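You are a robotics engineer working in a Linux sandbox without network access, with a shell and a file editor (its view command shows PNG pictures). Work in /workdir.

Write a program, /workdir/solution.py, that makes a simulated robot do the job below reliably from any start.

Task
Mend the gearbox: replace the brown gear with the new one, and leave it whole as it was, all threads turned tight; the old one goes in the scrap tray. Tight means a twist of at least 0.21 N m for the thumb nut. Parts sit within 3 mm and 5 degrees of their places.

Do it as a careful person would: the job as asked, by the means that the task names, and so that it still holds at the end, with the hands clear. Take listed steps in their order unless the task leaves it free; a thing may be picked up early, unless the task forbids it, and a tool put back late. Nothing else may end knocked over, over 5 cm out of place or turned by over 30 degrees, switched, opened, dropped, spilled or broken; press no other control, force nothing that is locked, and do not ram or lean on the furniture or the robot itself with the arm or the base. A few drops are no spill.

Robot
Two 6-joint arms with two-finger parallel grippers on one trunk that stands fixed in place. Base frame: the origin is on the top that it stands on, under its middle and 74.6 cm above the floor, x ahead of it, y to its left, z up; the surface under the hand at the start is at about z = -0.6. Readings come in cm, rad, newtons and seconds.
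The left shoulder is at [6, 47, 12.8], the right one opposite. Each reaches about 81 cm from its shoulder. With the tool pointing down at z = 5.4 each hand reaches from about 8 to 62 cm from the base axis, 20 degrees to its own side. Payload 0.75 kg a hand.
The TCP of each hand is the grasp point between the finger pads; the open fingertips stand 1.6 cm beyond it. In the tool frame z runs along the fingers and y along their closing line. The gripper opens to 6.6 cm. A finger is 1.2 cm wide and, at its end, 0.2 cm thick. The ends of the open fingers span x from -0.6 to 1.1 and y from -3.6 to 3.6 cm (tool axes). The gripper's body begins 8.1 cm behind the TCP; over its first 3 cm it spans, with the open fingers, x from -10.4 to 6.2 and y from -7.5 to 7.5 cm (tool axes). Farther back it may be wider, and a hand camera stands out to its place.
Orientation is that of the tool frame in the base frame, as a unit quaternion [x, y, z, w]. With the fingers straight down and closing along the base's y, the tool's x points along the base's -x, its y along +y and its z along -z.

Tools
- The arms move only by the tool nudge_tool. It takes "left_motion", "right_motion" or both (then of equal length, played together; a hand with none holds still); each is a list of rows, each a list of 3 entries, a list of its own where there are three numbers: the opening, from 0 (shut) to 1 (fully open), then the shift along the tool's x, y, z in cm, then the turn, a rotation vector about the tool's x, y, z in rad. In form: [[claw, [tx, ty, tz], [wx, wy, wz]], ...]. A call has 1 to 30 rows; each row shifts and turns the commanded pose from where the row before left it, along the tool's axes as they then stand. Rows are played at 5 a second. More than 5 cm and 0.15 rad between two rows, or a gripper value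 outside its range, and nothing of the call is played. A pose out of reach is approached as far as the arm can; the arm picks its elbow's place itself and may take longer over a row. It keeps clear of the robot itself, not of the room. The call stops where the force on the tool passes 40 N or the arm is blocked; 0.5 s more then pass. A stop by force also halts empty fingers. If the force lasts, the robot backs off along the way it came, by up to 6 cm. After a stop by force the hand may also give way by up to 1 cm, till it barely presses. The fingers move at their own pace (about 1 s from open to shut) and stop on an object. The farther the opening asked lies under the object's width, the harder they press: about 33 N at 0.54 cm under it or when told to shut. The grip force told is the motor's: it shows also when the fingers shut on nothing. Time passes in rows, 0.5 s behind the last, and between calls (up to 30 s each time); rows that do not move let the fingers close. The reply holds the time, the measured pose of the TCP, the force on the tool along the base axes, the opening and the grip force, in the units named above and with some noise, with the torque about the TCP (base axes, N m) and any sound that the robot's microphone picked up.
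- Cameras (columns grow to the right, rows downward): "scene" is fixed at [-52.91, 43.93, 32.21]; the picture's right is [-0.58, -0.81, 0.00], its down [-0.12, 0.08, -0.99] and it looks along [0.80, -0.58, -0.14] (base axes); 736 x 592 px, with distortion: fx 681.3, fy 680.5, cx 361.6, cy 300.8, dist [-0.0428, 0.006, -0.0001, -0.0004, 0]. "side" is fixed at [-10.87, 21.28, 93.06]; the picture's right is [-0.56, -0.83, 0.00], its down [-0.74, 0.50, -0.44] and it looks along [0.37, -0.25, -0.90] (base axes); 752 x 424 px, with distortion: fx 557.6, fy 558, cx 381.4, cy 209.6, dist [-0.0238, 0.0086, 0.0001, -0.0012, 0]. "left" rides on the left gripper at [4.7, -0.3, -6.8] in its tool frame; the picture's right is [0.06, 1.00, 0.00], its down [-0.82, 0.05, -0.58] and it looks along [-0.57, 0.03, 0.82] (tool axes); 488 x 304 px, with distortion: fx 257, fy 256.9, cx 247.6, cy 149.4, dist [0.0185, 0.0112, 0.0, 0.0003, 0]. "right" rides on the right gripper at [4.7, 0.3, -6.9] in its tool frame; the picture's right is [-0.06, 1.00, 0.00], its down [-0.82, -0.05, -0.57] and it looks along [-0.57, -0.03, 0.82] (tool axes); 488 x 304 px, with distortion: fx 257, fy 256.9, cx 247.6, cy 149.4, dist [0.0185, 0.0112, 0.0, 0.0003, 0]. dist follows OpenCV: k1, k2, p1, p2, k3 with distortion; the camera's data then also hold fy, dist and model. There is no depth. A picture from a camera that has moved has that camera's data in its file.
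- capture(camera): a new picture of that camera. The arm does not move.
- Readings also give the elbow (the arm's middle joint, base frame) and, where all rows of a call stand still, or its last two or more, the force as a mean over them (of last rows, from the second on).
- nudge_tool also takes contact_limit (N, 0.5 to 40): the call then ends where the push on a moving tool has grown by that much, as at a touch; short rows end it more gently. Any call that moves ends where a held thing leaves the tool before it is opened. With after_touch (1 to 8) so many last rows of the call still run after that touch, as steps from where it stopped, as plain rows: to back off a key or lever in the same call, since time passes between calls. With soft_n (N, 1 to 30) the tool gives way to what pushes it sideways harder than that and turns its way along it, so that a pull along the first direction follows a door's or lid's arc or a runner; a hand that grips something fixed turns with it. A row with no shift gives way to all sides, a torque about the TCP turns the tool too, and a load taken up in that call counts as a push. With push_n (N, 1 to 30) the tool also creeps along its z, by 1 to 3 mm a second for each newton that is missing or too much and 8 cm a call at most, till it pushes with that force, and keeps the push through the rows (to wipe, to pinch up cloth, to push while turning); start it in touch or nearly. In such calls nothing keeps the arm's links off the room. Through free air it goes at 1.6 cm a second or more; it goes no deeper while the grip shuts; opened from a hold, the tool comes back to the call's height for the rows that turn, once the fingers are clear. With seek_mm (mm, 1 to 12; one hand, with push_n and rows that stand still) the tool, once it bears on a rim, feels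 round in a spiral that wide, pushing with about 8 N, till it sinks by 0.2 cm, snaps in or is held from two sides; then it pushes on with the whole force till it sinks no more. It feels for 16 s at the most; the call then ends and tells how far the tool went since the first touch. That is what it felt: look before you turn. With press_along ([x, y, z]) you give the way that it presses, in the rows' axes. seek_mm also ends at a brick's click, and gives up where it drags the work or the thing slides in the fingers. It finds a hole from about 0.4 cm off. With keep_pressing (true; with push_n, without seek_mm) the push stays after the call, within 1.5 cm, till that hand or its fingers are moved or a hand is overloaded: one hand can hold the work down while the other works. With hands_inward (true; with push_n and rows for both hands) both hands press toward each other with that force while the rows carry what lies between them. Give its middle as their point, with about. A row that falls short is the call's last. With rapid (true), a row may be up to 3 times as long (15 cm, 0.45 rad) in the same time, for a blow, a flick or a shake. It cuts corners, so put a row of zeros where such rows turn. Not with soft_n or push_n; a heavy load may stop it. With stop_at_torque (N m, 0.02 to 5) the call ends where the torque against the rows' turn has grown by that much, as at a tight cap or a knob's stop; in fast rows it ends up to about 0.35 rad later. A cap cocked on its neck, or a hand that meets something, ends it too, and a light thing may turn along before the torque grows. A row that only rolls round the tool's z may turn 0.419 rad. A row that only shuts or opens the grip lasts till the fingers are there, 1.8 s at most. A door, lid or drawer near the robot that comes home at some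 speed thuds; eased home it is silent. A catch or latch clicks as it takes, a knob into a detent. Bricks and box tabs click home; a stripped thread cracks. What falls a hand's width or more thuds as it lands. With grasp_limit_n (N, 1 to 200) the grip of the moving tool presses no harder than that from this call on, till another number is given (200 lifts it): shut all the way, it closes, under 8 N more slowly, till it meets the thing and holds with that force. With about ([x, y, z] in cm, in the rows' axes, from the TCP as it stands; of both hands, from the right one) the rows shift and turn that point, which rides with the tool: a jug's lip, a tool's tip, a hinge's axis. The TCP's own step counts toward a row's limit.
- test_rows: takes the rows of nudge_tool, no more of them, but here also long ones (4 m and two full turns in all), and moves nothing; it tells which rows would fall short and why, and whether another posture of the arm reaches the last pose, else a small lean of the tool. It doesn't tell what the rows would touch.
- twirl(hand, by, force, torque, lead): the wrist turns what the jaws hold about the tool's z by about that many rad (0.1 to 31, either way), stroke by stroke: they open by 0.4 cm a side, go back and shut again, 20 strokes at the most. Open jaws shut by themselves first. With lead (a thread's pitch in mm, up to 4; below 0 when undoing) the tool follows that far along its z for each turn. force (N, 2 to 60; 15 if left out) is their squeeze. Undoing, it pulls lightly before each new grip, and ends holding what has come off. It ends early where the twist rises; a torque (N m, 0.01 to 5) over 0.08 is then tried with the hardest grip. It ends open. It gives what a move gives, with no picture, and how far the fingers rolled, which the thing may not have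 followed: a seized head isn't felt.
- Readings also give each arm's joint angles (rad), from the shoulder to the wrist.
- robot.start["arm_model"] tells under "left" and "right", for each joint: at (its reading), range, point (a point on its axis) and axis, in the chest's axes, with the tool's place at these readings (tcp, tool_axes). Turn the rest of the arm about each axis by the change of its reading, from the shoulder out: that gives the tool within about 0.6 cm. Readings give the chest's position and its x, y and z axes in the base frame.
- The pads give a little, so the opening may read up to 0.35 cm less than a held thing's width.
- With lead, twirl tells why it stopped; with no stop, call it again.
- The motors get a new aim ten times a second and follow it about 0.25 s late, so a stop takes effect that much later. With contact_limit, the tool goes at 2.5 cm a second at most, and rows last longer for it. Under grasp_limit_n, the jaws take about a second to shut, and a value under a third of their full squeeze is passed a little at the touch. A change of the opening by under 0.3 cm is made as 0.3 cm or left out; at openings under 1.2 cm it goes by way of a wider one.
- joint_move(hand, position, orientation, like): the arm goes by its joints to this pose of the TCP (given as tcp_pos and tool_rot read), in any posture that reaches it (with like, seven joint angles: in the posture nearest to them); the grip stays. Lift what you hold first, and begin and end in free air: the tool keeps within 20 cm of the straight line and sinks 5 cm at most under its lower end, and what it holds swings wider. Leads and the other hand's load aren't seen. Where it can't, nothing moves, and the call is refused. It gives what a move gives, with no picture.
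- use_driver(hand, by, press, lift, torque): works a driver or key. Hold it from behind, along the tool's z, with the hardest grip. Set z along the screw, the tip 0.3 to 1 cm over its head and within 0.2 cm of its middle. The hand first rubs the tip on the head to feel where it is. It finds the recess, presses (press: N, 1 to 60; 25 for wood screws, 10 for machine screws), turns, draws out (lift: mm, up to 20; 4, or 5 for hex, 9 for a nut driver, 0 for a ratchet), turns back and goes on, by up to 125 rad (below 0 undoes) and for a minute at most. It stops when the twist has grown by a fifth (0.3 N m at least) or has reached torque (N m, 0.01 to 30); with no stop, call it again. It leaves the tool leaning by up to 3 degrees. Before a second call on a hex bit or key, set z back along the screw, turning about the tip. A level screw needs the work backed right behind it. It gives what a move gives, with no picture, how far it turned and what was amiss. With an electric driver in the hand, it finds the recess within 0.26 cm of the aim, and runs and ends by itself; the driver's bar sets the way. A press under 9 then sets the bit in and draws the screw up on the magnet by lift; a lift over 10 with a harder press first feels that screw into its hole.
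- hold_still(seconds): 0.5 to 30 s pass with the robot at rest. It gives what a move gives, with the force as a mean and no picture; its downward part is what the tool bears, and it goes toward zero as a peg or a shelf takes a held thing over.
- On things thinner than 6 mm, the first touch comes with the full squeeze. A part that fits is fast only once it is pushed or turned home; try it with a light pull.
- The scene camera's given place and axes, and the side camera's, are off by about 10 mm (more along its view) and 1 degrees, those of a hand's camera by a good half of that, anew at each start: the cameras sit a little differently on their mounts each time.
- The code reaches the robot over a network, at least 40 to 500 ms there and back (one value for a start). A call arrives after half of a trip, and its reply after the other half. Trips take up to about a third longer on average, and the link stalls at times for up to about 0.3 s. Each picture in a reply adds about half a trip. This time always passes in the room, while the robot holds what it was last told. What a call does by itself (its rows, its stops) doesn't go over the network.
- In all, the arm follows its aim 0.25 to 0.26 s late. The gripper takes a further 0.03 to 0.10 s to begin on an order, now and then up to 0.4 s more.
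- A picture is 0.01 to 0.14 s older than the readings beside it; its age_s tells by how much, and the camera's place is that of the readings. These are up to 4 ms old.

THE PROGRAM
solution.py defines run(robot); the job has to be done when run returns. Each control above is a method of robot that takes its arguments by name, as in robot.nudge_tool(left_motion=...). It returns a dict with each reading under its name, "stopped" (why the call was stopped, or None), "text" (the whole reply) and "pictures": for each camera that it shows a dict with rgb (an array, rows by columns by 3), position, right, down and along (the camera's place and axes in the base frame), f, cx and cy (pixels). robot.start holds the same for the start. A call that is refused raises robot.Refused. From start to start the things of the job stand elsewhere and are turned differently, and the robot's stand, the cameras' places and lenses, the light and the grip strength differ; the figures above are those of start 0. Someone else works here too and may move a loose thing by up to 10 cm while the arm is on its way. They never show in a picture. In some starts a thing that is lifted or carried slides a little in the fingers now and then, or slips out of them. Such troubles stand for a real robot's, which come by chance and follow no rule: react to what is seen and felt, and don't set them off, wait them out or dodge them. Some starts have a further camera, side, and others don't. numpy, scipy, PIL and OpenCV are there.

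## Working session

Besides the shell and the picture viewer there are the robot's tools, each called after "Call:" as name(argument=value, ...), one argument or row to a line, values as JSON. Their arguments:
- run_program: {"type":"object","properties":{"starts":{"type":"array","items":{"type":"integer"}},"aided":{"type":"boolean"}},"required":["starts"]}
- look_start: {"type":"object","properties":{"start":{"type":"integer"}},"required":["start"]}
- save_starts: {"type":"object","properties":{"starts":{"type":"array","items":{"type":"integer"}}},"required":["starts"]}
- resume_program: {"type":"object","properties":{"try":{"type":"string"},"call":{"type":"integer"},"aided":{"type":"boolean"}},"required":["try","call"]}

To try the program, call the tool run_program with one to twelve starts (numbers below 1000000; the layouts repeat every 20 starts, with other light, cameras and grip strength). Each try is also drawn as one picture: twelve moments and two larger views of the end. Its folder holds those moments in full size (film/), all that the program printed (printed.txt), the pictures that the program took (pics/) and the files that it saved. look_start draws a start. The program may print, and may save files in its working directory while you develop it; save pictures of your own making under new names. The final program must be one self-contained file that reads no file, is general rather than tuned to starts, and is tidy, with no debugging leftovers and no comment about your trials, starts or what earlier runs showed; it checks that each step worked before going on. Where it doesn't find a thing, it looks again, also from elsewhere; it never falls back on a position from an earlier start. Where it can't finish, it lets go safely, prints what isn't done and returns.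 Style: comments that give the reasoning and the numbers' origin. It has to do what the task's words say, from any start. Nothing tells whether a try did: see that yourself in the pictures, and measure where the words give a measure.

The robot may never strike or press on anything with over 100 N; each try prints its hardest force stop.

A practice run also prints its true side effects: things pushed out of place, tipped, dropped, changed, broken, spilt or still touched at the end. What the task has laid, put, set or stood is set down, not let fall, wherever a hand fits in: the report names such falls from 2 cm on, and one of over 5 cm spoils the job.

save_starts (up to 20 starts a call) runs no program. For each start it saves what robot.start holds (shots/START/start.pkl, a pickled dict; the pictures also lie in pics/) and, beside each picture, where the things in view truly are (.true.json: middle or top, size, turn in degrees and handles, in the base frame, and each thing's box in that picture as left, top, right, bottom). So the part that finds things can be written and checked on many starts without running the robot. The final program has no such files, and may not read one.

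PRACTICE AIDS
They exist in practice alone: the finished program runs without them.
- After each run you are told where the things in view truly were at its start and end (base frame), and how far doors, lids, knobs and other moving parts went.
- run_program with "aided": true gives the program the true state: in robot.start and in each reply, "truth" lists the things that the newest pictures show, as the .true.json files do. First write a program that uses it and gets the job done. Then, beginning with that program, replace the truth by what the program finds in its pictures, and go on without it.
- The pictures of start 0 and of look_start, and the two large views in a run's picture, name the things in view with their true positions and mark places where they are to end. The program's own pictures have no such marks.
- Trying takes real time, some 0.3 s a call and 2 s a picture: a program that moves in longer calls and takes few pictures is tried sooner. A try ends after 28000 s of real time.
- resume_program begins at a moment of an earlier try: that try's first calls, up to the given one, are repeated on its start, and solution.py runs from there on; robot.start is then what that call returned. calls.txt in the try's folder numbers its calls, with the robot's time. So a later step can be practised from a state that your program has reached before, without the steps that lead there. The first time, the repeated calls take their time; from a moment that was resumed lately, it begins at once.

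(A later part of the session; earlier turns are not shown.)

```bash
cd /workdir/dev; cat src/50_cell.py src/55_find.py
```

```text
# ----------------------------------------------------------------------------
# What is known about the work place
# ----------------------------------------------------------------------------

class Cell:
    """The arms, the parts, and a Kalman filter over the robot's own errors.

    The state holds the gearbox's place (x, y, z, yaw) and, for each arm, its
    joints' zero errors, its sag, its foot, its camera's seat and a rest ("play") that is
    valid only near the present posture. Every picture of the gearbox refines it.
    """

    # The task's figures: degrees at the wrist, millimetres at the fingertips, and
    # for a camera's seat half a degree and some millimetres, more along its view.
    ARM_DOUBT = np.r_[[0.012] * 3, 0.06, 0.025, 0.06, 0.005, 0.005, [0.3] * 3, 0.35, 0.35, 1.1, [0.01] * 3]
    PLAY = np.array([0.04, 0.04, 0.06, 0.004, 0.004, 0.002])  # what the error model leaves over
    SURPRISE = np.array([0.4, 0.4, 0.2, 0.01, 0.01, 0.01])  # and what it may, at its worst
    BLUR = np.diag(np.r_[[0.015] * 3, [0.001] * 3] ** 2)  # no picture is better than this
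    FIRST_DOUBT = np.diag(np.r_[4, 4, 0.7, 0.15, np.tile(np.r_[ARM_DOUBT, PLAY], 2)] ** 2)

    def __init__(self, robot):
        self.robot = robot
        self.state = np.zeros(50)
        self.doubt = self.FIRST_DOUBT.copy()
        self.arms = [Arm(self, "left", 4), Arm(self, "right", 27)]
        turn = 2 * np.pi
        self.wheel = Part("hand wheel", WHEEL, turn, upright(PINION_X, 0, WHEEL_Z), SQUARE_TOP, 1.5, 4.95, 2.2)
        self.nuts = [Part("thumb nut", NUT, turn / 12, upright(x, 0, NUT_Z), STUD_TOP, 0.45, 2.7, 1.1)
                     for x in (-STUD_X, STUD_X)]
        self.bar = Part("bridge bar", BAR, turn, upright(0, 0, BAR_Z), SQUARE_TOP, 0.2, 2.55, 0.5)
        self.old, self.new = (
            Part(name, shape, turn / GEAR_TEETH, upright(GEAR_X, 0, GEAR_Z), PIN_TOP, 1.45, 2.05, 0.8)
            for name, shape in (("brown gear", OLD_GEAR), ("new gear", NEW_GEAR)))
        self.new.local = None
        self.pinion = Part("pinion", PINION, turn / PINION_TEETH, upright(PINION_X, 0, GEAR_Z))
        self.large = Part("large gear", LARGE_GEAR, turn / LARGE_TEETH, upright(LARGE_X, 0, GEAR_Z))
        self.tray, self.leaflet = Part("scrap tray", TRAY, np.pi), Part("leaflet", LEAFLET, turn)
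        self.plate = Part("plate", PLATE, turn, np.eye(4))
        self.parts = []  # filled once the gearbox is found

    @property
    def work(self):
        """The work frame in the robot's base frame."""
        return upright(*self.state[:4])

    def call(self, name, **arguments):
        try:
            reply = getattr(self.robot, name)(**arguments)
        except self.robot.Refused as refusal:
            raise Trouble("a move was refused: %s" % refusal) from refusal
        dbg_reply(name, reply)  #DBG
        for arm in self.arms:
            arm.read(reply)
            self.fade_play(arm, arm.joints)
        return reply

    def fade_play(self, arm, joints):
        kept = np.exp(-norm(joints - arm.played_at) / 0.5)
        arm.played_at = joints
        self.state[arm.play] *= kept
        self.doubt[arm.play] *= kept
        self.doubt[:, arm.play] *= kept
        self.doubt[arm.play, arm.play] += (1 - kept ** 2) * np.diag(self.PLAY ** 2)

    def snap(self, arm):
        """A picture from a hand, with its camera's pose in the work frame."""
        view = View(self.robot.capture(camera=arm.side)["pictures"][arm.side])
        mount = inv(arm.reading) @ view.camera
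        arm.mounts.append(np.r_[mount[:3, 3], turn_of(mount)])
        view.arm, view.joints, view.width = arm, arm.joints, arm.width
        view.camera = self.camera_of(view, self.state)
        arm.grey = view.balance(self.bodies(view)[0], arm.grey)
        dbg_view(view)  #DBG
        return view

    @staticmethod
    def camera_of(view, state):
        return view.arm.true_tool(view.joints, state) @ view.arm.true_mount(state)

    def bodies(self, view, fingers=FINGER_MASKS, without=()):
        """All that the view should show, in the camera's frame, and each part's number."""
        to_camera, to_tool = inv(view.camera), inv(view.arm.true_mount(self.state))
        parts = [part for part in self.parts if part.local is not None and part not in without]
        bodies = [(shape, to_tool @ upright(y=side * view.width / 2)) for shape, side in zip(fingers, (-1, 1))]
        bodies += [(STAND, to_camera @ inv(self.work))] + [(part.looks, to_camera @ part.place) for part in parts]
        return bodies, {part: 3 + k for k, part in enumerate(parts)}

    def clearance(self, points, without=()):
        """How far the points are from all that stands on the table."""
        things = [(STAND, inv(self.work))] + [
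            (part.shape, part.local) for part in self.parts
            if part.local is not None and not part.holder and part not in without]
        return np.min([shape.distance(carry(inv(place), points)) for shape, place in things], 0)

    def learn(self, view, bodies, chosen, camera_for, starts, widest=18, need=0.6):
        """One filter step from bodies whose pose camera_for(state) is relative to.

        starts are guesses at how the bodies are displaced, in the camera's frame;
        edges are sought up to widest pixels from there.
        Gives the share of their outline that met an edge, or 0 if it was too little.
        """
        camera, own = camera_for(self.state), slice(view.arm.offsets.start, view.arm.play.stop)
        change = np.zeros((6, len(self.state)))
        for k in np.r_[:4, own]:
            moved = inv(camera_for(self.state + 1e-4 * np.eye(len(self.state))[k])) @ camera
            change[:, k] = np.r_[moved[:3, 3], turn_of(moved)] / 1e-4
        sway = np.c_[np.diag((0.9, 0.9, 0.45)) / view.camera[2, 3], [(0, 1, 0), (-1, 0, 0), (0, 0, 0.5)]]

        def match(state_doubt):
            doubt = change @ state_doubt @ change.T + self.BLUR
            pixels = 3 * view.focal[0] * np.sqrt(np.trace(sway @ doubt @ sway.T))
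            fits = [Fit(view, bodies, chosen, doubt, np.clip(pixels, 5, widest), start) for start in starts]
            return max(fits, key=lambda result: result.merit), state_doubt, doubt

        best, state_doubt, doubt = match(self.doubt)
        if best.share < 0.9:
            # An edge that is missed may lie beyond the search, if the filter is too sure.
            humbler = self.doubt.copy()
            humbler[view.arm.play, view.arm.play] += np.diag(self.SURPRISE ** 2)
            second = match(humbler)
            if second[0].hits > best.hits + 12 and second[0].share > best.share + 0.1:
                dbg("SURPRISE", best.hits, best.share)  #DBG
                best, state_doubt, doubt = second
        dbg("learn", chosen, "hits %.0f share %.2f" % (best.hits, best.share), best.step[:3], best.step[3:] / DEG)  #DBG
        if best.hits < 25 or best.share < need:
            return 0
        view.__dict__.setdefault("drawn", []).append(best.outline)  #DBG
        gain = state_doubt @ change.T @ inv(doubt)
        self.state += gain @ best.step
        self.doubt = state_doubt - gain @ (doubt - inv(inv(doubt) + best.information)) @ gain.T
        view.camera = self.camera_of(view, self.state)
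        return best.share

    def learn_mount(self, arm, views):
        """The fingers ride with the camera, so their outline tells how it is seated.

        In the mean of several pictures they alone stay sharp. The crease between their
        faces, half of all the points, shows only in some lights.
        """
        views = [view for view in views if view.arm is arm]
        view = copy.copy(views[0])
        view.show(np.mean([view.rgb for view in views], 0))
        fingers = self.bodies(view, FINGERS)[0][:2]
        return self.learn(view, fingers, [0, 1], arm.true_mount, [spot_fingers(view, fingers)], 5, 0.4)

    def learn_arm(self, view, also=(), guesses=(np.eye(4),)):
        """The plate is screwed down, so its outline tells where the camera is."""
        bodies, numbers = self.bodies(view)
        return self.learn(view, bodies, [numbers[part] for part in (self.plate, *also)],
                          lambda state: self.camera_of(view, state),
                          [inv(view.camera) @ guess @ view.camera for guess in guesses])

    def look(self, arm, also=()):
        view = self.snap(arm)
        self.learn_arm(view, also)
        return view

    def match(self, view, part, guess, shift, rise, tilt):
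        """Fit a part's outline from a guess with these doubts; gives the fit and the pose."""
        kept, part.place = part.local, guess
        bodies, numbers = self.bodies(view)
        part.local = kept
        # Shifts count along the work frame's axes, turns about the part's own.
        seen = bodies[numbers[part]][1]
        middle, axes = carry(seen, part.middle), seen[:3, :3]
        roll = tilt ** 2 if part is self.bar else tilt  # glare widens the bar just as a small roll would
        spread = np.block([[view.camera[:3, :3].T, np.cross(middle, axes.T).T], [np.zeros((3, 3)), axes]])
        spread = spread * (shift, shift, rise, roll, tilt, min(part.period / 6, 0.2))
        fit = Fit(view, bodies, [numbers[part]], spread @ spread.T, 2.5 * view.focal[0] * max(shift, rise) / middle[2])
        return fit, view.camera @ fit.move @ inv(view.camera) @ guess

    def locate(self, view, part, shift, rise, tilt, afresh=False, need=0.6):
        """Refine a part's pose within the given doubts; gives whether it is there.

        With afresh, poses that look much alike are tried as well.
        """
        guesses = [part.place]
        if afresh and part is self.bar and not part.holder:  # three of its holes are evenly spaced
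            guesses = [part.place @ upright(x) for x in range(-10, 11, 2)]
        elif afresh and part.period < 1:
            guesses = part.spins(part.place)
        fit, place = max((self.match(view, part, guess, shift, rise, tilt) for guess in guesses),
                         key=lambda result: result[0].merit * (0.5 + result[0].marks))
        dbg_located(self, view, part, fit, place)  #DBG
        # Blur hides a third of a gear's outline, and its own shade half of a nut's.
        there = fit.hits >= 12 and fit.share >= need * (0.65 if part.period < 1 else 1)
        there = there and norm((place - part.place)[:3, 3]) < 3
        if not (part.holder or part.near_seat(0.5)):  # what lies loose may have been upset
            there = there and fit.marks > 0.25
        if there:
            part.place = place
        return there
# ----------------------------------------------------------------------------
# Finding things whose place is not known
# ----------------------------------------------------------------------------

def blobs(view, mask, height, least, most):
    """The radius and middle of the largest discs that fit into the mask, if between least and most cm."""
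    mask = cv2.morphologyEx(mask.astype(np.uint8), cv2.MORPH_CLOSE, np.ones((3, 3), np.uint8))
    inset = cv2.distanceTransform(np.pad(mask, 1), cv2.DIST_L2, 5)[1:-1, 1:-1].copy()
    found = []
    while inset.max() > 3:
        pixels, pixel = cv2.minMaxLoc(inset)[1::2]
        cv2.circle(inset, pixel, int(2 * pixels), 0, -1)
        middle = view.on_level([pixel], height)[0]
        radius = pixels * carry(inv(view.camera), middle)[2] / view.focal[0]
        if least < radius < most:
            found.append((radius, middle[:2]))
    return found


def spot_fingers(view, fingers):
    """The shift, of all that a camera's seat allows, that lays the fingers best on their edges."""
    outline = Outline(view, fingers, [0, 1], 7)
    points = outline.seen([place for _, place in fingers])[::2]
    lighter = (outline.normals * np.sign(LOOKS[outline.outer, :1] - LOOKS[outline.inner, :1]))[::2]
    slopes = np.dstack(np.gradient(cv2.GaussianBlur(view.features[..., 0], (0, 0), 1.5))[::-1])
    slopes /= norm(slopes, axis=2, keepdims=True) + 0.015  # a faint edge counts nearly like a strong one
    across, best = np.arange(-1.2, 1.21, 0.08), []  # steps of two pixels
    for depth in np.arange(-3.2, 3.21, 0.16):
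        shifts = lattice(across, across, (depth,))
        pixels = view.project(points + shifts[:, None])
        scores = ((view.sample(slopes, pixels) * lighter).sum(2) * view.inside(pixels)).sum(1)
        best.append((scores.max(), *shifts[scores.argmax()]))
    return pose(max(best)[1:])


def spot_gearbox(view):
    """A score and a rough pose: a red wheel with a blue plate under it."""
    on_plate = lattice(np.arange(-12, 12.1), (-4.2, -3.4, 3.4, 4.2), (1.0,))
    beside = np.r_[lattice(np.arange(-12, 12.1), (-6.5, 6.5), (1.0,)),
                   lattice((-15, 15), np.arange(-4, 4.1), (1.0,))]
    points, signs = np.r_[on_plate, beside], np.r_[np.ones(len(on_plate)), -np.ones(len(beside))]
    blue, best = view.mask(BLUE).astype(np.float32), (0, np.eye(4))
    for _, middle in blobs(view, view.mask(RED), WHEEL_Z + 2.4, 0.9, 4)[:3]:
        frames = [upright(*middle + (x, y), 0, yaw * DEG) @ upright(-PINION_X)
                  for x, y, yaw in lattice((-1, 0, 1), (-1, 0, 1), range(0, 360, 4))]
        pixels = view.pixels_of([carry(frame, points) for frame in frames])
        scores = (view.sample(blue, pixels) * view.inside(pixels)) @ signs
        if scores.max() > best[0]:
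            best = (scores.max(), frames[scores.argmax()])
    return best


class Mosaic:
    """Pictures laid on one level plane, without what is known to stand in them."""

    STEP = 0.2

    def __init__(self, cell, views, middle, radius, height, without=()):
        marks = np.arange(-radius, radius + 0.01, self.STEP)
        self.points = (lattice(marks, marks, (height,)) + (*middle, 0)).reshape(len(marks), -1, 3)
        self.seen, self.light, self.edges = np.zeros((3, len(marks), len(marks)), np.float32)
        for view in views:
            taken = view.covered(cell.bodies(view, without=without)[0])
            seen = carry(inv(view.camera), self.points)
            pixels = view.project(seen)
            # Near and steep views are the sharper and the better placed.
            weight = np.minimum(1, (30 / norm(seen, axis=2)) ** 3) * view.inside(pixels, 4) * (seen[..., 2] > 1)
            weight = (weight * (view.sample(taken, pixels) < 0.1)).astype(np.float32)
            light = view.sample(view.features[..., 0] - np.float32(LOOKS[TABLE, 0]), pixels) / 0.3
            along_x, along_y = np.gradient(cv2.GaussianBlur(light, (0, 0), 0.6))
            slope = along_x + 1j * along_y
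            # Squared, a slope keeps its direction but not its sign; a step of 4 % counts half.
            self.edges = self.edges + weight * slope ** 2 / (abs(slope) ** 2 + 0.04 ** 2)
            self.light += weight * np.clip(light, 0, 0.5)
            self.seen += weight
        self.edges, self.light = (values / (self.seen + 0.01) for values in (self.edges, self.light))
        self.seen = self.seen / (self.seen + 0.01)

    def best(self, yaws, values, strips, score):
        """The best score and pose of a pattern of strips (x, y, half length, half width).

        values(yaw) is the map to be averaged over each strip; score turns the means into one.
        """
        size, best = len(self.seen), (-1, None)
        for yaw in yaws:
            turn = cv2.getRotationMatrix2D(((size - 1) / 2,) * 2, -yaw / DEG, 1)
            turned = cv2.warpAffine(np.dstack([values(yaw), self.seen]).astype(np.float32), turn, (size, size))
            means = []
            for strip in strips:
                x, y, half_x, half_y = np.round(np.divide(strip, self.STEP)).astype(int)
                sums = cv2.blur(turned, (2 * half_y + 1, 2 * half_x + 1), borderType=cv2.BORDER_CONSTANT)
                mean = sums[..., 0] / (0.85 * sums[..., 1] + 0.15)
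                means.append(cv2.warpAffine(mean, np.float32([(1, 0, -y), (0, 1, -x)]), (size, size)))
            scores = score(*means)
            if scores.max() > best[0]:
                spot = (np.array(np.unravel_index(scores.argmax(), scores.shape)) - (size - 1) / 2) * self.STEP
                best = (scores.max(), upright(*self.points.mean((0, 1))[:2], 0, yaw) @ upright(*spot))
        return best

    def rectangle(self, half_x, half_y):
        """An outline, be it lighter or darker than the table: steel shows either way."""
        def score(front, back, left, right):
            return (np.maximum([front, back, -left, -right], 0) + 0.1).prod(0) ** 0.25 - 0.1

        strips = [(sign * half_x, 0, 0.2, 0.85 * half_y) for sign in (1, -1)]
        strips += [(0, sign * half_y, 0.85 * half_x, 0.2) for sign in (1, -1)]
        return self.best(np.arange(0, 180, 2.5) * DEG, lambda yaw: (self.edges * np.exp(-2j * yaw)).real, strips, score)

    def white_edge(self, facing):
        """The leaflet's lower edge: 42 cm of paper with the darker table before it."""
        strips = [(0, 1.2, 21, 1.0), (0, -1.2, 21, 1.0), (0, 5, 21, 3.0)]
        return self.best(facing + np.arange(-60, 61, 3) * DEG, lambda yaw: self.light, strips,
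                         lambda foot, before, face: np.minimum(foot, face + 0.1) - before)
```

```bash
cd /workdir/dev; cat src/60_moves.py
```

```text
# ----------------------------------------------------------------------------
# Getting about and looking around
# ----------------------------------------------------------------------------

class Scout(Cell):
    """Moves the hands through free air, and finds the things of the job."""

    HIGH = 31.0  # of a TCP whose fingers pass over everything, the 27 cm leaflet too
    # Lookouts at that height, in the base frame and for the left arm.
    NEAR = (20, 8), (32, 14), (30, 28), (10, 22)
    BETWEEN = (12, 10), (27, 12), (20, 22)
    FAR = (42, 25), (25, 48), (-8, 22), (-24, 22)

    def __init__(self, robot):
        super().__init__(robot)
        self.away = set()  # the arms that wait at their own side

    def room(self, arm, joints, opening, without=(), loaded=True):
        """The clearance of each corner of a hand, and of what it carries, in a posture."""
        balls = hand_points(opening)
        if arm.load and loaded:
            balls = np.r_[balls, np.pad(carry(arm.load.local, arm.load.skin), ((0, 0), (0, 1)))]
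        points = carry(arm.true_tool(joints, self.state), balls[:, :3])
        # The controller guards the stand by where it takes the hand to be.
        guarded = STAND.distance(carry(arm.chain.forward(joints)[0], balls[:, :3])) - arm.berth
        return np.min([self.clearance(points, without), points[:, 2] + 0.3, guarded], 0) - balls[:, 3]

    def route(self, arm, goal):
        """The lowest way to a pose that keeps 1.5 cm clear, or as much as its ends do; else None.

        It runs straight in the joint angles, so it stays within reach and the wrist
        turns the way that its limits allow.
        """
        opening, last = max(arm.width, arm.opening), arm.posture(goal)
        if last is None:
            return None
        needed = min(1.5, *(self.room(arm, end, opening).min() - 0.2 for end in (arm.joints, last)))
        for detour in (False, True):
            for height in (0, 6, 8, 10, 12, 14, 17, 21, 26, self.HIGH):
                corners = [raised(end, max(0, height - end[2, 3])) for end in (arm.tool, goal)]
                if detour:
                    corners.insert(1, inv(self.work) @ upright(19, 20 * arm.outward, max(height, 10)) @ DOWN)
                postures = [joints for joints in (arm.joints, *map(arm.posture, corners), last) if joints is not None]
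                way = [joints for a, b in zip(postures, postures[1:])  # about one to the centimetre
                       for joints in np.linspace(a, b, int(abs((b - a) * (35, 35, 25, 10, 10, 9)).max()) + 2)[1:]]
                if all(self.room(arm, joints, opening).min() > needed for joints in way):
                    return [arm.true_tool(joints, self.state) for joints in way]
        return None

    def travel(self, arm, goal):
        way = self.route(arm, goal)
        if way is None:
            raise Trouble("there is no free way for the %s arm" % arm.side)
        arm.move(way, 2.0 if arm.load else 3.0, rest=2)

    def go(self, arm, goal):
        """Only one arm is over the work at a time."""
        for other in self.arms:
            if other is not arm:
                self.withdraw(other)
        self.away.discard(arm)
        self.travel(arm, goal)

    def withdraw(self, arm):
        if arm not in self.away:
            self.travel(arm, inv(self.work) @ upright(21, 37 * arm.outward, self.HIGH) @ DOWN)
            self.away.add(arm)

    def go_to_see(self, arm, target, height, yaw, slant=0.0):
        """Aim a hand's camera at a spot, from above it or else from nearer the arm's own side.

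        With slant, the hand stands back by so much for a more oblique view.
        """
        arm.opening = 0 if arm.load else arm.OPEN
        target = np.array([*target[:2], 1.0])
        homeward = unit(carry(inv(self.work), (20, 40 * arm.outward, 0)) - target)
        for turn, back in lattice((0, 0.6, -0.6, 1.5, -1.5), np.arange(0, 33, 4)):
            position = target + back * homeward - slant * upright(yaw=yaw + turn)[:3, 0]
            position[2] = height
            # 20 degrees off the tool's axis the view passes just beyond the fingertips.
            distance = norm(target - position)
            tool = upright(*position, yaw + turn) @ DOWN
            sight = unit(tool[:3, :3] @ (4.7 - (distance + 6.8) * np.tan(20 * DEG), 0, distance))
            lean = np.cross(sight, unit(target - position))
            tool = nudged(tool, np.r_[0, 0, 0, unit(lean) * np.arcsin(norm(lean))])
            joints = arm.posture(tool) if sight @ unit(target - position) > 0.6 else None
            if joints is not None and self.room(arm, joints, arm.OPEN).min() > 2.5 and self.route(arm, tool):
                self.go(arm, tool)
                return True
        return False

    def overview(self, arm, spots):
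        """Pictures of an arm's half of the table, from above all that stands on it."""
        arm.opening = 0 if arm.load else arm.OPEN
        views = []
        for x, y in spots:
            for lean in (20, 10, 0, -10):  # the camera looks as steeply down as the wrist allows
                tool = inv(self.work) @ pose((x, y * arm.outward, self.HIGH), (0, lean * DEG, 0)) @ DOWN
                if self.route(arm, tool):
                    self.go(arm, tool)
                    views.append(self.look(arm) if self.parts else self.snap(arm))
                    break
        return views

    def learn_afresh(self, view, taught):
        """A filter step from a picture of the whole gearbox, however rough the state is."""
        self.fade_play(view.arm, view.joints)
        view.camera = self.camera_of(view, self.state)
        score, guess = (np.inf, np.eye(4)) if view.arm in taught else spot_gearbox(view)
        dbg("spot", view.n, score, show(guess))  #DBG
        if score > 30 and self.learn_arm(view, [self.wheel, self.bar, *self.nuts], [np.eye(4), guess]):
            taught.append(view.arm)

    def learn_mounts(self, views):
        """Begin the filter anew, from the cameras' seats; gives whether both were seen."""
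        self.doubt = self.FIRST_DOUBT.copy()
        for arm in self.arms:
            self.state[arm.mount] = 0
        seen = [self.learn_mount(arm, views) for arm in self.arms]
        for view in views:
            view.camera = self.camera_of(view, self.state)
        return all(seen)

    def find_gearbox(self):
        views = []
        for spots in (self.NEAR, self.BETWEEN):
            for arm in self.arms:
                views += self.overview(arm, spots)
            seated = self.learn_mounts(views)
            spotted = sorted(((*spot_gearbox(view), view) for view in views), key=lambda item: -item[0])
            score, guess, _ = spotted[0]
            if seated and score > 30:
                self.state[:4] = *guess[:2, 3], -0.5, yaw_of(guess)
                self.parts = [self.plate, self.wheel, *self.nuts, self.bar, self.old, self.new,
                              self.pinion, self.large, self.tray, self.leaflet]
                return [view for _, _, view in spotted]
        raise Trouble("the hands' cameras do not show the gearbox and the fingers")

    def survey(self):
        """Find the gearbox, learn the arms' errors from it, then find the other things."""
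        for arm in self.arms:  # back and up leads away from the leaflet's face
            arm.move([upright(21, y, self.HIGH) @ DOWN for y in (arm.reading[1, 3], 37 * arm.outward)])
            self.away.add(arm)
        wide, close, taught = self.find_gearbox(), [], []
        for view in wide:
            self.learn_afresh(view, taught)
        self.find_leaflet(wide)
        # Views at unlike headings tell the wrist's errors from the camera's.
        for arm in self.arms[::-1]:
            end = np.sign(carry(inv(self.work), arm.chain.points[0])[0])
            for x, height, heading in ((2, 19, 0), (5, 15, -90), (5, 15, 60)):
                if self.go_to_see(arm, (x * end, 0), height, heading * arm.outward * DEG - self.state[3]):
                    close.append(self.snap(arm))
                    self.learn_afresh(close[-1], taught)
        # The first steps were linearised far from the truth, so weigh all pictures anew.
        views, taught = close + wide, []
        seated = self.learn_mounts(views)
        for view in views:
            self.learn_afresh(view, taught)
        if not seated or min(taught.count(arm) for arm in self.arms) < 2:
            raise Trouble("the gearbox does not look as expected")
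        for arm in self.arms:
            self.fade_play(arm, arm.joints)
        self.find_leaflet(views)
        dbg_survey(self, views)  #DBG
        for part in (self.new, self.tray):
            self.find(part, views)

    def find_leaflet(self, views):
        mosaic = Mosaic(self, views, (0, 0), 50, 0.3, [self.leaflet])
        score, place = mosaic.white_edge(-np.pi / 2 - self.state[3])
        dbg("leaflet", score, show(place), true_leaflet())  #DBG
        self.leaflet.local = place if score > 0.1 else None

    def own_mask(self, view, part):
        """The pixels of a part's colour, less those of other things that have it."""
        colour = part.shape.materials[0]
        unlike = [other for other in self.parts if other is part
                  or (colour not in other.shape.materials and other is not self.leaflet)]
        return view.mask(colour) & (view.covered(self.bodies(view, without=unlike)[0]) < 0.5)

    def candidates(self, part, views, middle, radius):
        """Places within radius of the middle where the pictures may show a part, best first."""
        found = []
        if part in (self.tray, self.bar):
            # Half length, half width and height of the top; the bar may be on edge or on the gearbox.
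            tops = [(6.35, 4.85, 2.4)] if part is self.tray else [(12.2, 0.5, 2.6), (12.2, 0.5, 3.6)] + [
                (12.2, 1.3, height) for height in range(1, 9 if radius < 20 else 3)]
            for half_x, half_y, height in tops:
                under = [part] if height < 3 else set(self.parts) - {self.tray, self.leaflet}
                score, place = Mosaic(self, views, middle, radius + half_x, height, under).rectangle(half_x, half_y)
                if score > 0.3:
                    found.append((-score, raised(place, height * (part is self.bar))))
            dbg("rectangle", part.name, *[(round(-s, 2), show(p)) for s, p in sorted(found, key=lambda i: i[0])[:1]], true_of(part, np.r_[middle, 0]))  #DBG
        else:
            size = part.shape.high[0]
            found = [(-disc, upright(*spot)) for view in views
                     for disc, spot in blobs(view, self.own_mask(view, part), part.middle[2], 0.6, 1.5 * size)
                     if norm(spot - middle) < radius]
        places = []
        for _, place in sorted(found, key=lambda item: item[0]):
            if all(norm((place - other)[:2, 3]) > 3 for other in places):
                places.append(place)
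        return places[:4]

    def guesses(self, part, views, place):
        """Rough poses for every way in which a part may lie near a place."""
        if part is self.bar:
            return [raised(top, -0.5 - 0.8 * abs(np.sin(roll))) @ upright(yaw=yaw) @ pose(turn=(0, pitch, 0))
                    @ pose(turn=(roll, 0, 0)) @ pose(-part.middle)
                    for top in [place] + self.candidates(part, views, place[:2, 3], 6)[:1]
                    for yaw, pitch, roll in lattice((0, 180), (-8, 0, 8), range(-30, 121, 30)) * DEG]
        # Its middle is where all the views show its colour.
        across = np.arange(-3, 3.1, 0.25)
        points = lattice(across, across, np.arange(0.75, 10, 0.25)) + (*place[:2, 3], 0)
        scores = 1 - 0.02 * points[:, 2]
        for view in views:
            blur = 0.6 * part.shape.high[0] * view.focal[0] / norm((view.camera - place)[:3, 3])
            mask = cv2.GaussianBlur(self.own_mask(view, part).astype(np.float32), (0, 0), blur)
            scores = scores * (0.1 + view.sample(mask, view.pixels_of([points]))[0])
        spins = range(0, 360, 90 if part is self.wheel else 360)  # its crank may be on any side
        return [upright(*points[scores.argmax()], yaw) @ pose(turn=(0, tilt, 0)) @ upright(*-part.middle, spin)
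                for tilt, yaw, spin in lattice(range(0, 181, 30), range(0, 360, 30), spins) * DEG]

    def support(self, part, place):
        """How far a part would hover at a place, or below zero how deep it would stick in something."""
        skin = carry(place, part.skin)
        return min(part.lowest(place), self.clearance(skin, [part]).min())

    def recognize(self, part, views, guesses):
        """Find the pose that all views agree on, halving the guesses at each; gives whether there is one."""
        for round_, (shift, tilt) in enumerate(((0.5, 0.15), (0.3, 0.07), (0.25, 0.04))):
            beam = [(0.0, [], guess) for guess in guesses]
            for view in views:
                tried = []
                for score, fits, guess in beam:
                    fit, place = self.match(view, part, guess, shift, shift / 2, tilt)
                    moved = np.r_[(place - guess)[:3, 2] / tilt, (place - guess)[:3] @ (*part.middle, 1) / shift]
                    score += np.log(1 + fit.merit * (0.5 + fit.marks)) - 0.1 * moved @ moved
                    score -= 0.5 * max(abs(self.support(part, place)) - 0.4, 0)  # a gear's outline fits either way up
                    tried.append((score, fits + [fit], place))
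                beam = sorted(tried, key=lambda item: -item[0])[:max(len(tried) // 2, 4)]
            guesses = [place for _, _, place in beam[:6]]
            if round_ == 0 and part is not self.bar:
                guesses = [spin for place in guesses for spin in part.spins(place)]
        _, fits, place = beam[0]
        support = self.support(part, place)
        dbg("recognize", part.name, *["%.0f/%.2f/%.1f" % (f.hits, f.share, f.marks) for f in fits], "support %.1f" % support, showp(part, place), "true", true_of(part, place[:3, 3]))  #DBG
        there = sum(fit.hits > 14 and fit.share > 0.55 for fit in fits) > 1 and abs(support) < 0.8
        if there:
            part.place = place
        return there

    def look_round(self, place, height, slant, count):
        """Up to so many pictures of a place, from unlike sides."""
        nearer = self.arms[::1 if (self.work @ place)[1, 3] > 0 else -1]
        views = []
        for arm in [arm for arm in nearer if arm.load] or nearer:  # no needless carrying
            for heading in (0, -110, 110):
                if len(views) < count and self.go_to_see(
                        arm, place[:2, 3], height, heading * arm.outward * DEG - self.state[3], slant):
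                    views.append(self.look(arm))
        return views

    def confirm(self, part, place):
        """Look closely at a place; gives whether the part is there."""
        if part is self.tray:
            places = self.candidates(part, self.look_round(place, 17, 0, 2), place[:2, 3], 6)
            part.local = places[0] if places else part.local
            return bool(places)
        views = self.look_round(place, 13, 6, 3)
        return len(views) > 1 and self.recognize(part, views, self.guesses(part, views, place))

    def search(self, part, views):
        """Places to try: those in the given pictures, round where the part was, then ever farther off."""
        if views:
            yield from self.candidates(part, views, (0, 0), 45)
        if part.local is not None:
            last = levelled(part.place)
            if part is self.tray:
                yield last
            yield from self.candidates(part, self.look_round(last, 22, 0, 2), last[:2, 3], 16)
            yield last
        for spots in (self.NEAR, self.FAR, self.BETWEEN):
            yield from self.candidates(part, [view for arm in self.arms for view in self.overview(arm, spots)], (0, 0), 55)

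    def find(self, part, views=()):
        if not any(self.confirm(part, place) for place in self.search(part, views)):
            raise Trouble("the %s is not in sight" % part.name)
```

```bash
cd /workdir/dev; cat src/70_hands.py
```

```text
# ----------------------------------------------------------------------------
# Taking, setting down, fitting and screwing
# ----------------------------------------------------------------------------

class Fitter(Scout):
    """The steps in which a hand touches something."""

    # The task asks for 0.21 N m and the reading is good to about 0.05; the fingers
    # slip round a nut at about 0.6.
    TIGHT, TIGHT_ENOUGH = 0.36, 0.27

    @staticmethod
    def grasp(part, place, turn):
        """The tool's pose for holding a part at a place, turned against it."""
        return place @ upright(z=part.grip_height + TIP, yaw=turn) @ DOWN @ upright(-PAD)

    @staticmethod
    def lift_for(part, place):
        """How far a part has to rise from a place to be free."""
        on_pin = norm((place - part.seat)[:2, 3]) < 1
        return max(part.entry - place[2, 3], 0) + 1.7 if on_pin else 2.5

    def opening_for(self, arm, part, joints, width):
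        """The usual opening round a part, or one with half the gap where that is too cramped."""
        cramped = joints is not None and self.room(arm, joints, arm.wider(width), [part], loaded=False).min() < 0.3
        return arm.wider(width, 0.45) if cramped else arm.wider(width)

    def effort(self, arm, part, tool, width, lift=2.5):
        """How awkward it is to open a hand round a part in this pose; infinite if it can't be done."""
        above = arm.posture(raised(tool, lift + 1.5))
        joints = None if above is None else arm.posture(tool)
        if joints is None:
            return np.inf
        opening = self.opening_for(arm, part, joints, width)
        room = self.room(arm, joints, opening, [part], loaded=False)
        if room.min() < 0:
            return np.inf
        cramped = np.maximum(3 * hand_points(0)[:, 3] - room, 0).max() + arm.wider(width) - opening
        stretched = max(1.0 - above[2], 0) + max(abs(joints[5]) - 2.5, 0)
        return cramped + 3 * stretched

    def strain(self, arm, part, place, turn):
        """The same for the usual grip. The camera should face the plate, whose outline guides the hand."""
        tool = self.grasp(part, place, turn)
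        facing = -tool[:2, 0] @ unit((0.1, 0) - place[:2, 3]) * min(norm(place[:2, 3]) / 5, 1)
        across = tool[1, 0] ** 2 * (norm(place[:2, 3]) < 5)
        return self.effort(arm, part, tool, part.grip_width, self.lift_for(part, place)) + 0.4 * (1 - facing + across)

    def easiest(self, arm, part, *places):
        """The least strain of one grip on a part at all these places, and its turn."""
        turns = [0, np.pi] if part is self.bar else (np.arange(8) + 0.5 * (part in self.nuts)) * np.pi / 4
        return min((sum(self.strain(arm, part, place, turn) for place in places), turn) for turn in turns)

    @staticmethod
    def resting(part):
        """A part's pose without what are only errors of sight: a small tilt, or a fallen part's hovering."""
        if tilt_of(part.place) < 5 * DEG:
            return levelled(part.place)
        low = part.lowest(part.place)
        return raised(part.place, -low if low < 0.6 else 0)

    def take(self, arm, part, turn):
        """Close the fingers on a part, looking at it on the way down."""
        heading = yaw_of(part.place) + turn
        above = part.shape.high[2] - part.grip_height
        goal = self.grasp(part, self.resting(part), turn)
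        arm.opening = self.opening_for(arm, part, arm.posture(goal), part.grip_width)
        self.go(arm, raised(goal, above + 2.5))
        if not self.locate(self.look(arm), part, 0.5, 0.25, 0.03, afresh=True):
            raise Trouble("the %s is not where it was" % part.name)
        if part in (self.old, self.new):
            turn = heading - yaw_of(part.place)
        for height, within in ((2.2, 0.15), (0, 0.08)):
            goal = raised(self.grasp(part, self.resting(part), turn), height)
            arm.move(goal, 0.5, contact_limit=25)
            arm.settle(goal, within, 0.12 + height / 10, 4)
            if norm((goal - arm.tool)[:3, 3]) > 0.4:
                raise Trouble("the hand does not get to the %s" % part.name)
            if height and not self.locate(self.look(arm), part, 0.2, 0.15, 0.03):
                raise Trouble("the %s is not where it was" % part.name)
        self.shut(arm, part)
        self.check_load(arm)

    def shut(self, arm, part):
        arm.grip(0)
        dbg_state(arm, part, "shut")  #DBG
        if abs(arm.width - part.grip_width) > 0.3:
            raise Trouble("the fingers did not close on the %s" % part.name)
        part.pass_to(arm)

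    def check_load(self, arm):
        """See how the part sits in the fingers; it may have slid."""
        part, view = arm.load, self.look(arm)
        if not (self.locate(view, part, 0.15, 0.15, 0.04, need=0.58 if part is self.bar else 0.7)
                or self.locate(view, part, 0.4, 0.5, 0.15, afresh=True, need=0.5)):
            raise Trouble("the %s does not sit well in the fingers" % part.name)

    def lift(self, arm):
        part = arm.load
        goal = raised(arm.tool, self.lift_for(part, part.place))
        for _ in range(3):
            arm.move(goal, 0.35, contact_limit=25)
            dbg_state(arm, part, "lifted")  #DBG
            if goal[2, 3] - arm.tool[2, 3] < 0.8:
                return
        raise Trouble("the %s does not come free" % part.name)

    def lower(self, arm, target, shakes=0):
        """Press the held part down to its target; gives whether it got there.

        The arm is a spring of about 20 N/cm, so aiming at most 0.7 cm below where the
        part is bounds the push. Where the part sticks, it by turns feels round for
        its pin and is twisted, ever more widely, till teeth or flats find each other.
        """
        part, stalls = arm.load, 0
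        for _ in range(30):
            left = part.place[2, 3] - target[2, 3]
            aim = raised(target, max(left - (0.5 if stalls else 0.7), -0.4 if shakes else -0.25))
            if shakes and stalls % 2 and left > 0.3:
                arm.seek()
            else:
                twist = min(stalls, shakes) * min(0.13 / part.shape.high[0], 3 * DEG)
                way = [aim @ upright(yaw=twist * share) for share in (0, 0.5, -0.5, 1, -1, 0)]
                arm.move([place @ inv(part.local) for place in way], 0.2, turn=twist / 3 + 0.01, free=False)
            dbg_state(arm, part, "lower %d" % stalls)  #DBG
            now = part.place[2, 3] - target[2, 3]
            if now < 0.1 or (now < 0.28 and left - now < 0.1):
                return True
            stalls = stalls + 1 if left - now < 0.2 else 0
            if stalls > max(shakes, 1):
                return not shakes and now < 0.6
        return False

    def leave(self, arm):
        """Ease the push, open, and draw the fingers back."""
        part = arm.load
        arm.move(raised(arm.tool, 0.06))
        arm.release(self.opening_for(arm, part, arm.joints, arm.width))
        arm.move(arm.tool @ upright(z=part.grip_height - part.shape.high[2] - 2), 0.8)

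    def let_go(self, arm):
        part = arm.load
        self.leave(arm)
        view = self.look(arm)
        if not any(self.locate(view, part, shift, 0.3, 0.04, afresh=True) for shift in (0.2, 0.6)):
            raise Trouble("the %s did not stay where it was put" % part.name)

    def set_down(self, arm, target):
        part = arm.load
        self.go(arm, raised(target, 2.0) @ inv(part.local))
        self.check_load(arm)
        arm.move(raised(target, 0.8) @ inv(part.local), 0.4)
        if not self.lower(arm, target):
            raise Trouble("the %s met something on its way down" % part.name)
        self.let_go(arm)

    def line_up(self, arm, target):
        """Bring the held part to just above its pin, to about half a millimetre."""
        part = arm.load
        over = raised(target, part.entry - target[2, 3])
        self.go(arm, raised(over, 1.7) @ inv(part.local))
        for attempt in range(5):
            self.check_load(arm)
            arm.settle(raised(over, 0.35) @ inv(part.local), 0.05, 0.2, 5)
            dbg_state(arm, part, "lined up")  #DBG
            if attempt and norm((part.place - target)[:2, 3]) < 0.1 + 0.05 * attempt:
                return
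        raise Trouble("the %s does not get over its place" % part.name)

    def fit(self, arm, target):
        part = arm.load
        # The pinion's teeth do not tell if it has turned by a whole one, and its square with it.
        for teeth in (0, 0, 1, -1):
            turned = target @ upright(yaw=teeth * self.pinion.period * (part is self.wheel))
            self.line_up(arm, turned)
            seated = self.lower(arm, turned, shakes=4)
            self.check_load(arm)
            if seated and part.near_seat(0.35):
                return
            self.lift(arm)
        raise Trouble("the %s does not go home" % part.name)

    def sweep(self, arm, nut):
        """The least and the greatest heading between which a hand can turn a nut.

        Both lie an odd sixteenth of a turn from the nut's axes: there the opening
        reads least and the grip is firmest.
        """
        runs, last = [[]], np.inf
        for heading in yaw_of(nut.place) + (np.arange(16) + 0.5) * np.pi / 4:
            if max(self.strain(arm, nut, nut.seat, heading + more) for more in (-0.15, 0.15)) == np.inf:
                runs.append([])
                continue
            roll = arm.posture(self.grasp(nut, nut.seat, heading))[5]
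            if abs(roll - last) > 1.5:  # the wrist's stop lies between
                runs.append([])
            runs[-1].append(heading)
            last = roll
        headings = max(runs, key=len)[:7]
        if len(headings) < 2:
            raise Trouble("there is no room to turn the thumb nut")
        return headings[0], headings[-1]

    def swing(self, arm, nut, first, last, rise=0.0, **options):
        """Turn the hand round a stud; if it holds the nut, follow the thread."""
        low = nut.place[2, 3] + rise
        high = low + (last - first) / (2 * np.pi) * PITCH * (arm.load is nut)
        count = int(abs(last - first) / 0.1) + 2
        hold = inv(nut.local) if arm.load else self.grasp(nut, np.eye(4), 0)
        way = [upright(*nut.seat[:2, 3], height, heading - yaw_of(hold)) @ hold
               for heading, height in np.linspace((first, low), (last, high), count)]
        stopped = arm.move(way, free=not arm.load, **options)
        if not arm.load:
            arm.settle(way[-1], 0.12, 0.12, 4)
        return stopped

    def regrip(self, arm, nut, first, last):
        arm.release(arm.wider(arm.width))
        self.swing(arm, nut, first, last)
        self.shut(arm, nut)

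    def pull(self, arm, nut):
        """Whether a nut follows a pull of some 15 N; on its thread it gives 1 mm at most.

        The last bit of thread may let go only as the pull eases, so both are checked.
        """
        tool = arm.tool
        for by, enough in ((0.8, 0.3), (0, 0.17)):
            arm.move(raised(tool, by), 0.25, free=False, rest=2)
            dbg_state(arm, nut, "pull")  #DBG
            if arm.tool[2, 3] - tool[2, 3] > enough:
                return True
        return False

    def unscrew(self, arm, nut):
        """Ends with the nut in the fingers, off its thread."""
        least, most = self.sweep(arm, nut)
        self.take(arm, nut, least - yaw_of(nut.place))
        for _ in range(int(10 * 2 * np.pi / (most - least))):  # the stud has 8 turns at most
            self.swing(arm, nut, least, most)
            self.check_load(arm)
            if nut.place[2, 3] > NUT_REST - 0.25 and self.pull(arm, nut):
                return
            self.regrip(arm, nut, most, least)
        raise Trouble("the thumb nut does not come off")

    def start_thread(self, arm, nut):
        """Turn the held nut on its stud under a light push, till a pull does not lift it."""
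        for attempt in range(4):
            least, most = self.sweep(arm, nut)
            target = nut.seat @ upright(z=NUT_REST - NUT_Z, yaw=most + yaw_of(nut.place) - yaw_of(arm.tool))
            self.line_up(arm, target)
            arm.move(raised(target, -0.2) @ inv(nut.local), 0.2, free=False)
            dbg_state(arm, nut, "on stud")  #DBG
            if attempt or (nut.place[2, 3] > NUT_REST + 0.1 and norm((nut.place - target)[:2, 3]) > 0.09):
                arm.seek(width=4)
                dbg_state(arm, nut, "sought")  #DBG
            self.swing(arm, nut, most, least, rise=-0.3)
            self.check_load(arm)
            if nut.near_seat(0.95) and not self.pull(arm, nut):
                return
            self.lift(arm)
        raise Trouble("the thumb nut's thread does not take")

    def run_down(self, arm, nut):
        """Turn a started nut down and tighten it; gives the twist that it reached."""
        least, most = self.sweep(arm, nut)
        # The wrist's angle tells on which side of its stop the hand is.
        heading = least + arm.posture(self.grasp(nut, nut.seat, least))[5] - arm.joints[5]
        heading += wrap(yaw_of(arm.tool) - heading)
        # The wrist's own friction shows in the torque; the free turns tell how much.
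        friction, twists, gently, turned = [0.1], [0.0], True, 0.0
        while turned < 10 * 2 * np.pi:
            if heading < least + 0.05:
                self.regrip(arm, nut, heading, most)
                self.check_load(arm)
                heading, gently = most, True
            # Once the nut bears, 4 degrees add about 0.06 N m.
            step, before = min(4 * DEG if gently else np.pi / 2, heading - least), yaw_of(arm.tool)
            stopped = self.swing(arm, nut, heading, heading - step, **({} if gently else {"stop_at_torque": 0.13}))
            step = wrap(before - yaw_of(arm.tool)) if stopped else step
            heading, turned = heading - step, turned + max(step, 0.1)
            twists.append(arm.torque[2] - np.median(friction))
            dbg_state(arm, nut, "twist %.2f" % twists[-1])  #DBG
            gently = stopped or twists[-1] > 0.1
            if step > 0.5 and not gently:
                friction.append(arm.torque[2])
            # Two readings running, so that it is no stray one. A weak grip may slip before
            # TIGHT; then many readings have to show enough.
            enough = [twist for twist in twists if twist > self.TIGHT_ENOUGH]
            if min(twists[-2:]) > self.TIGHT or len(enough) > 12:
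                return np.mean(sorted(enough)[-2:])
        raise Trouble("the thumb nut does not get tight")
```

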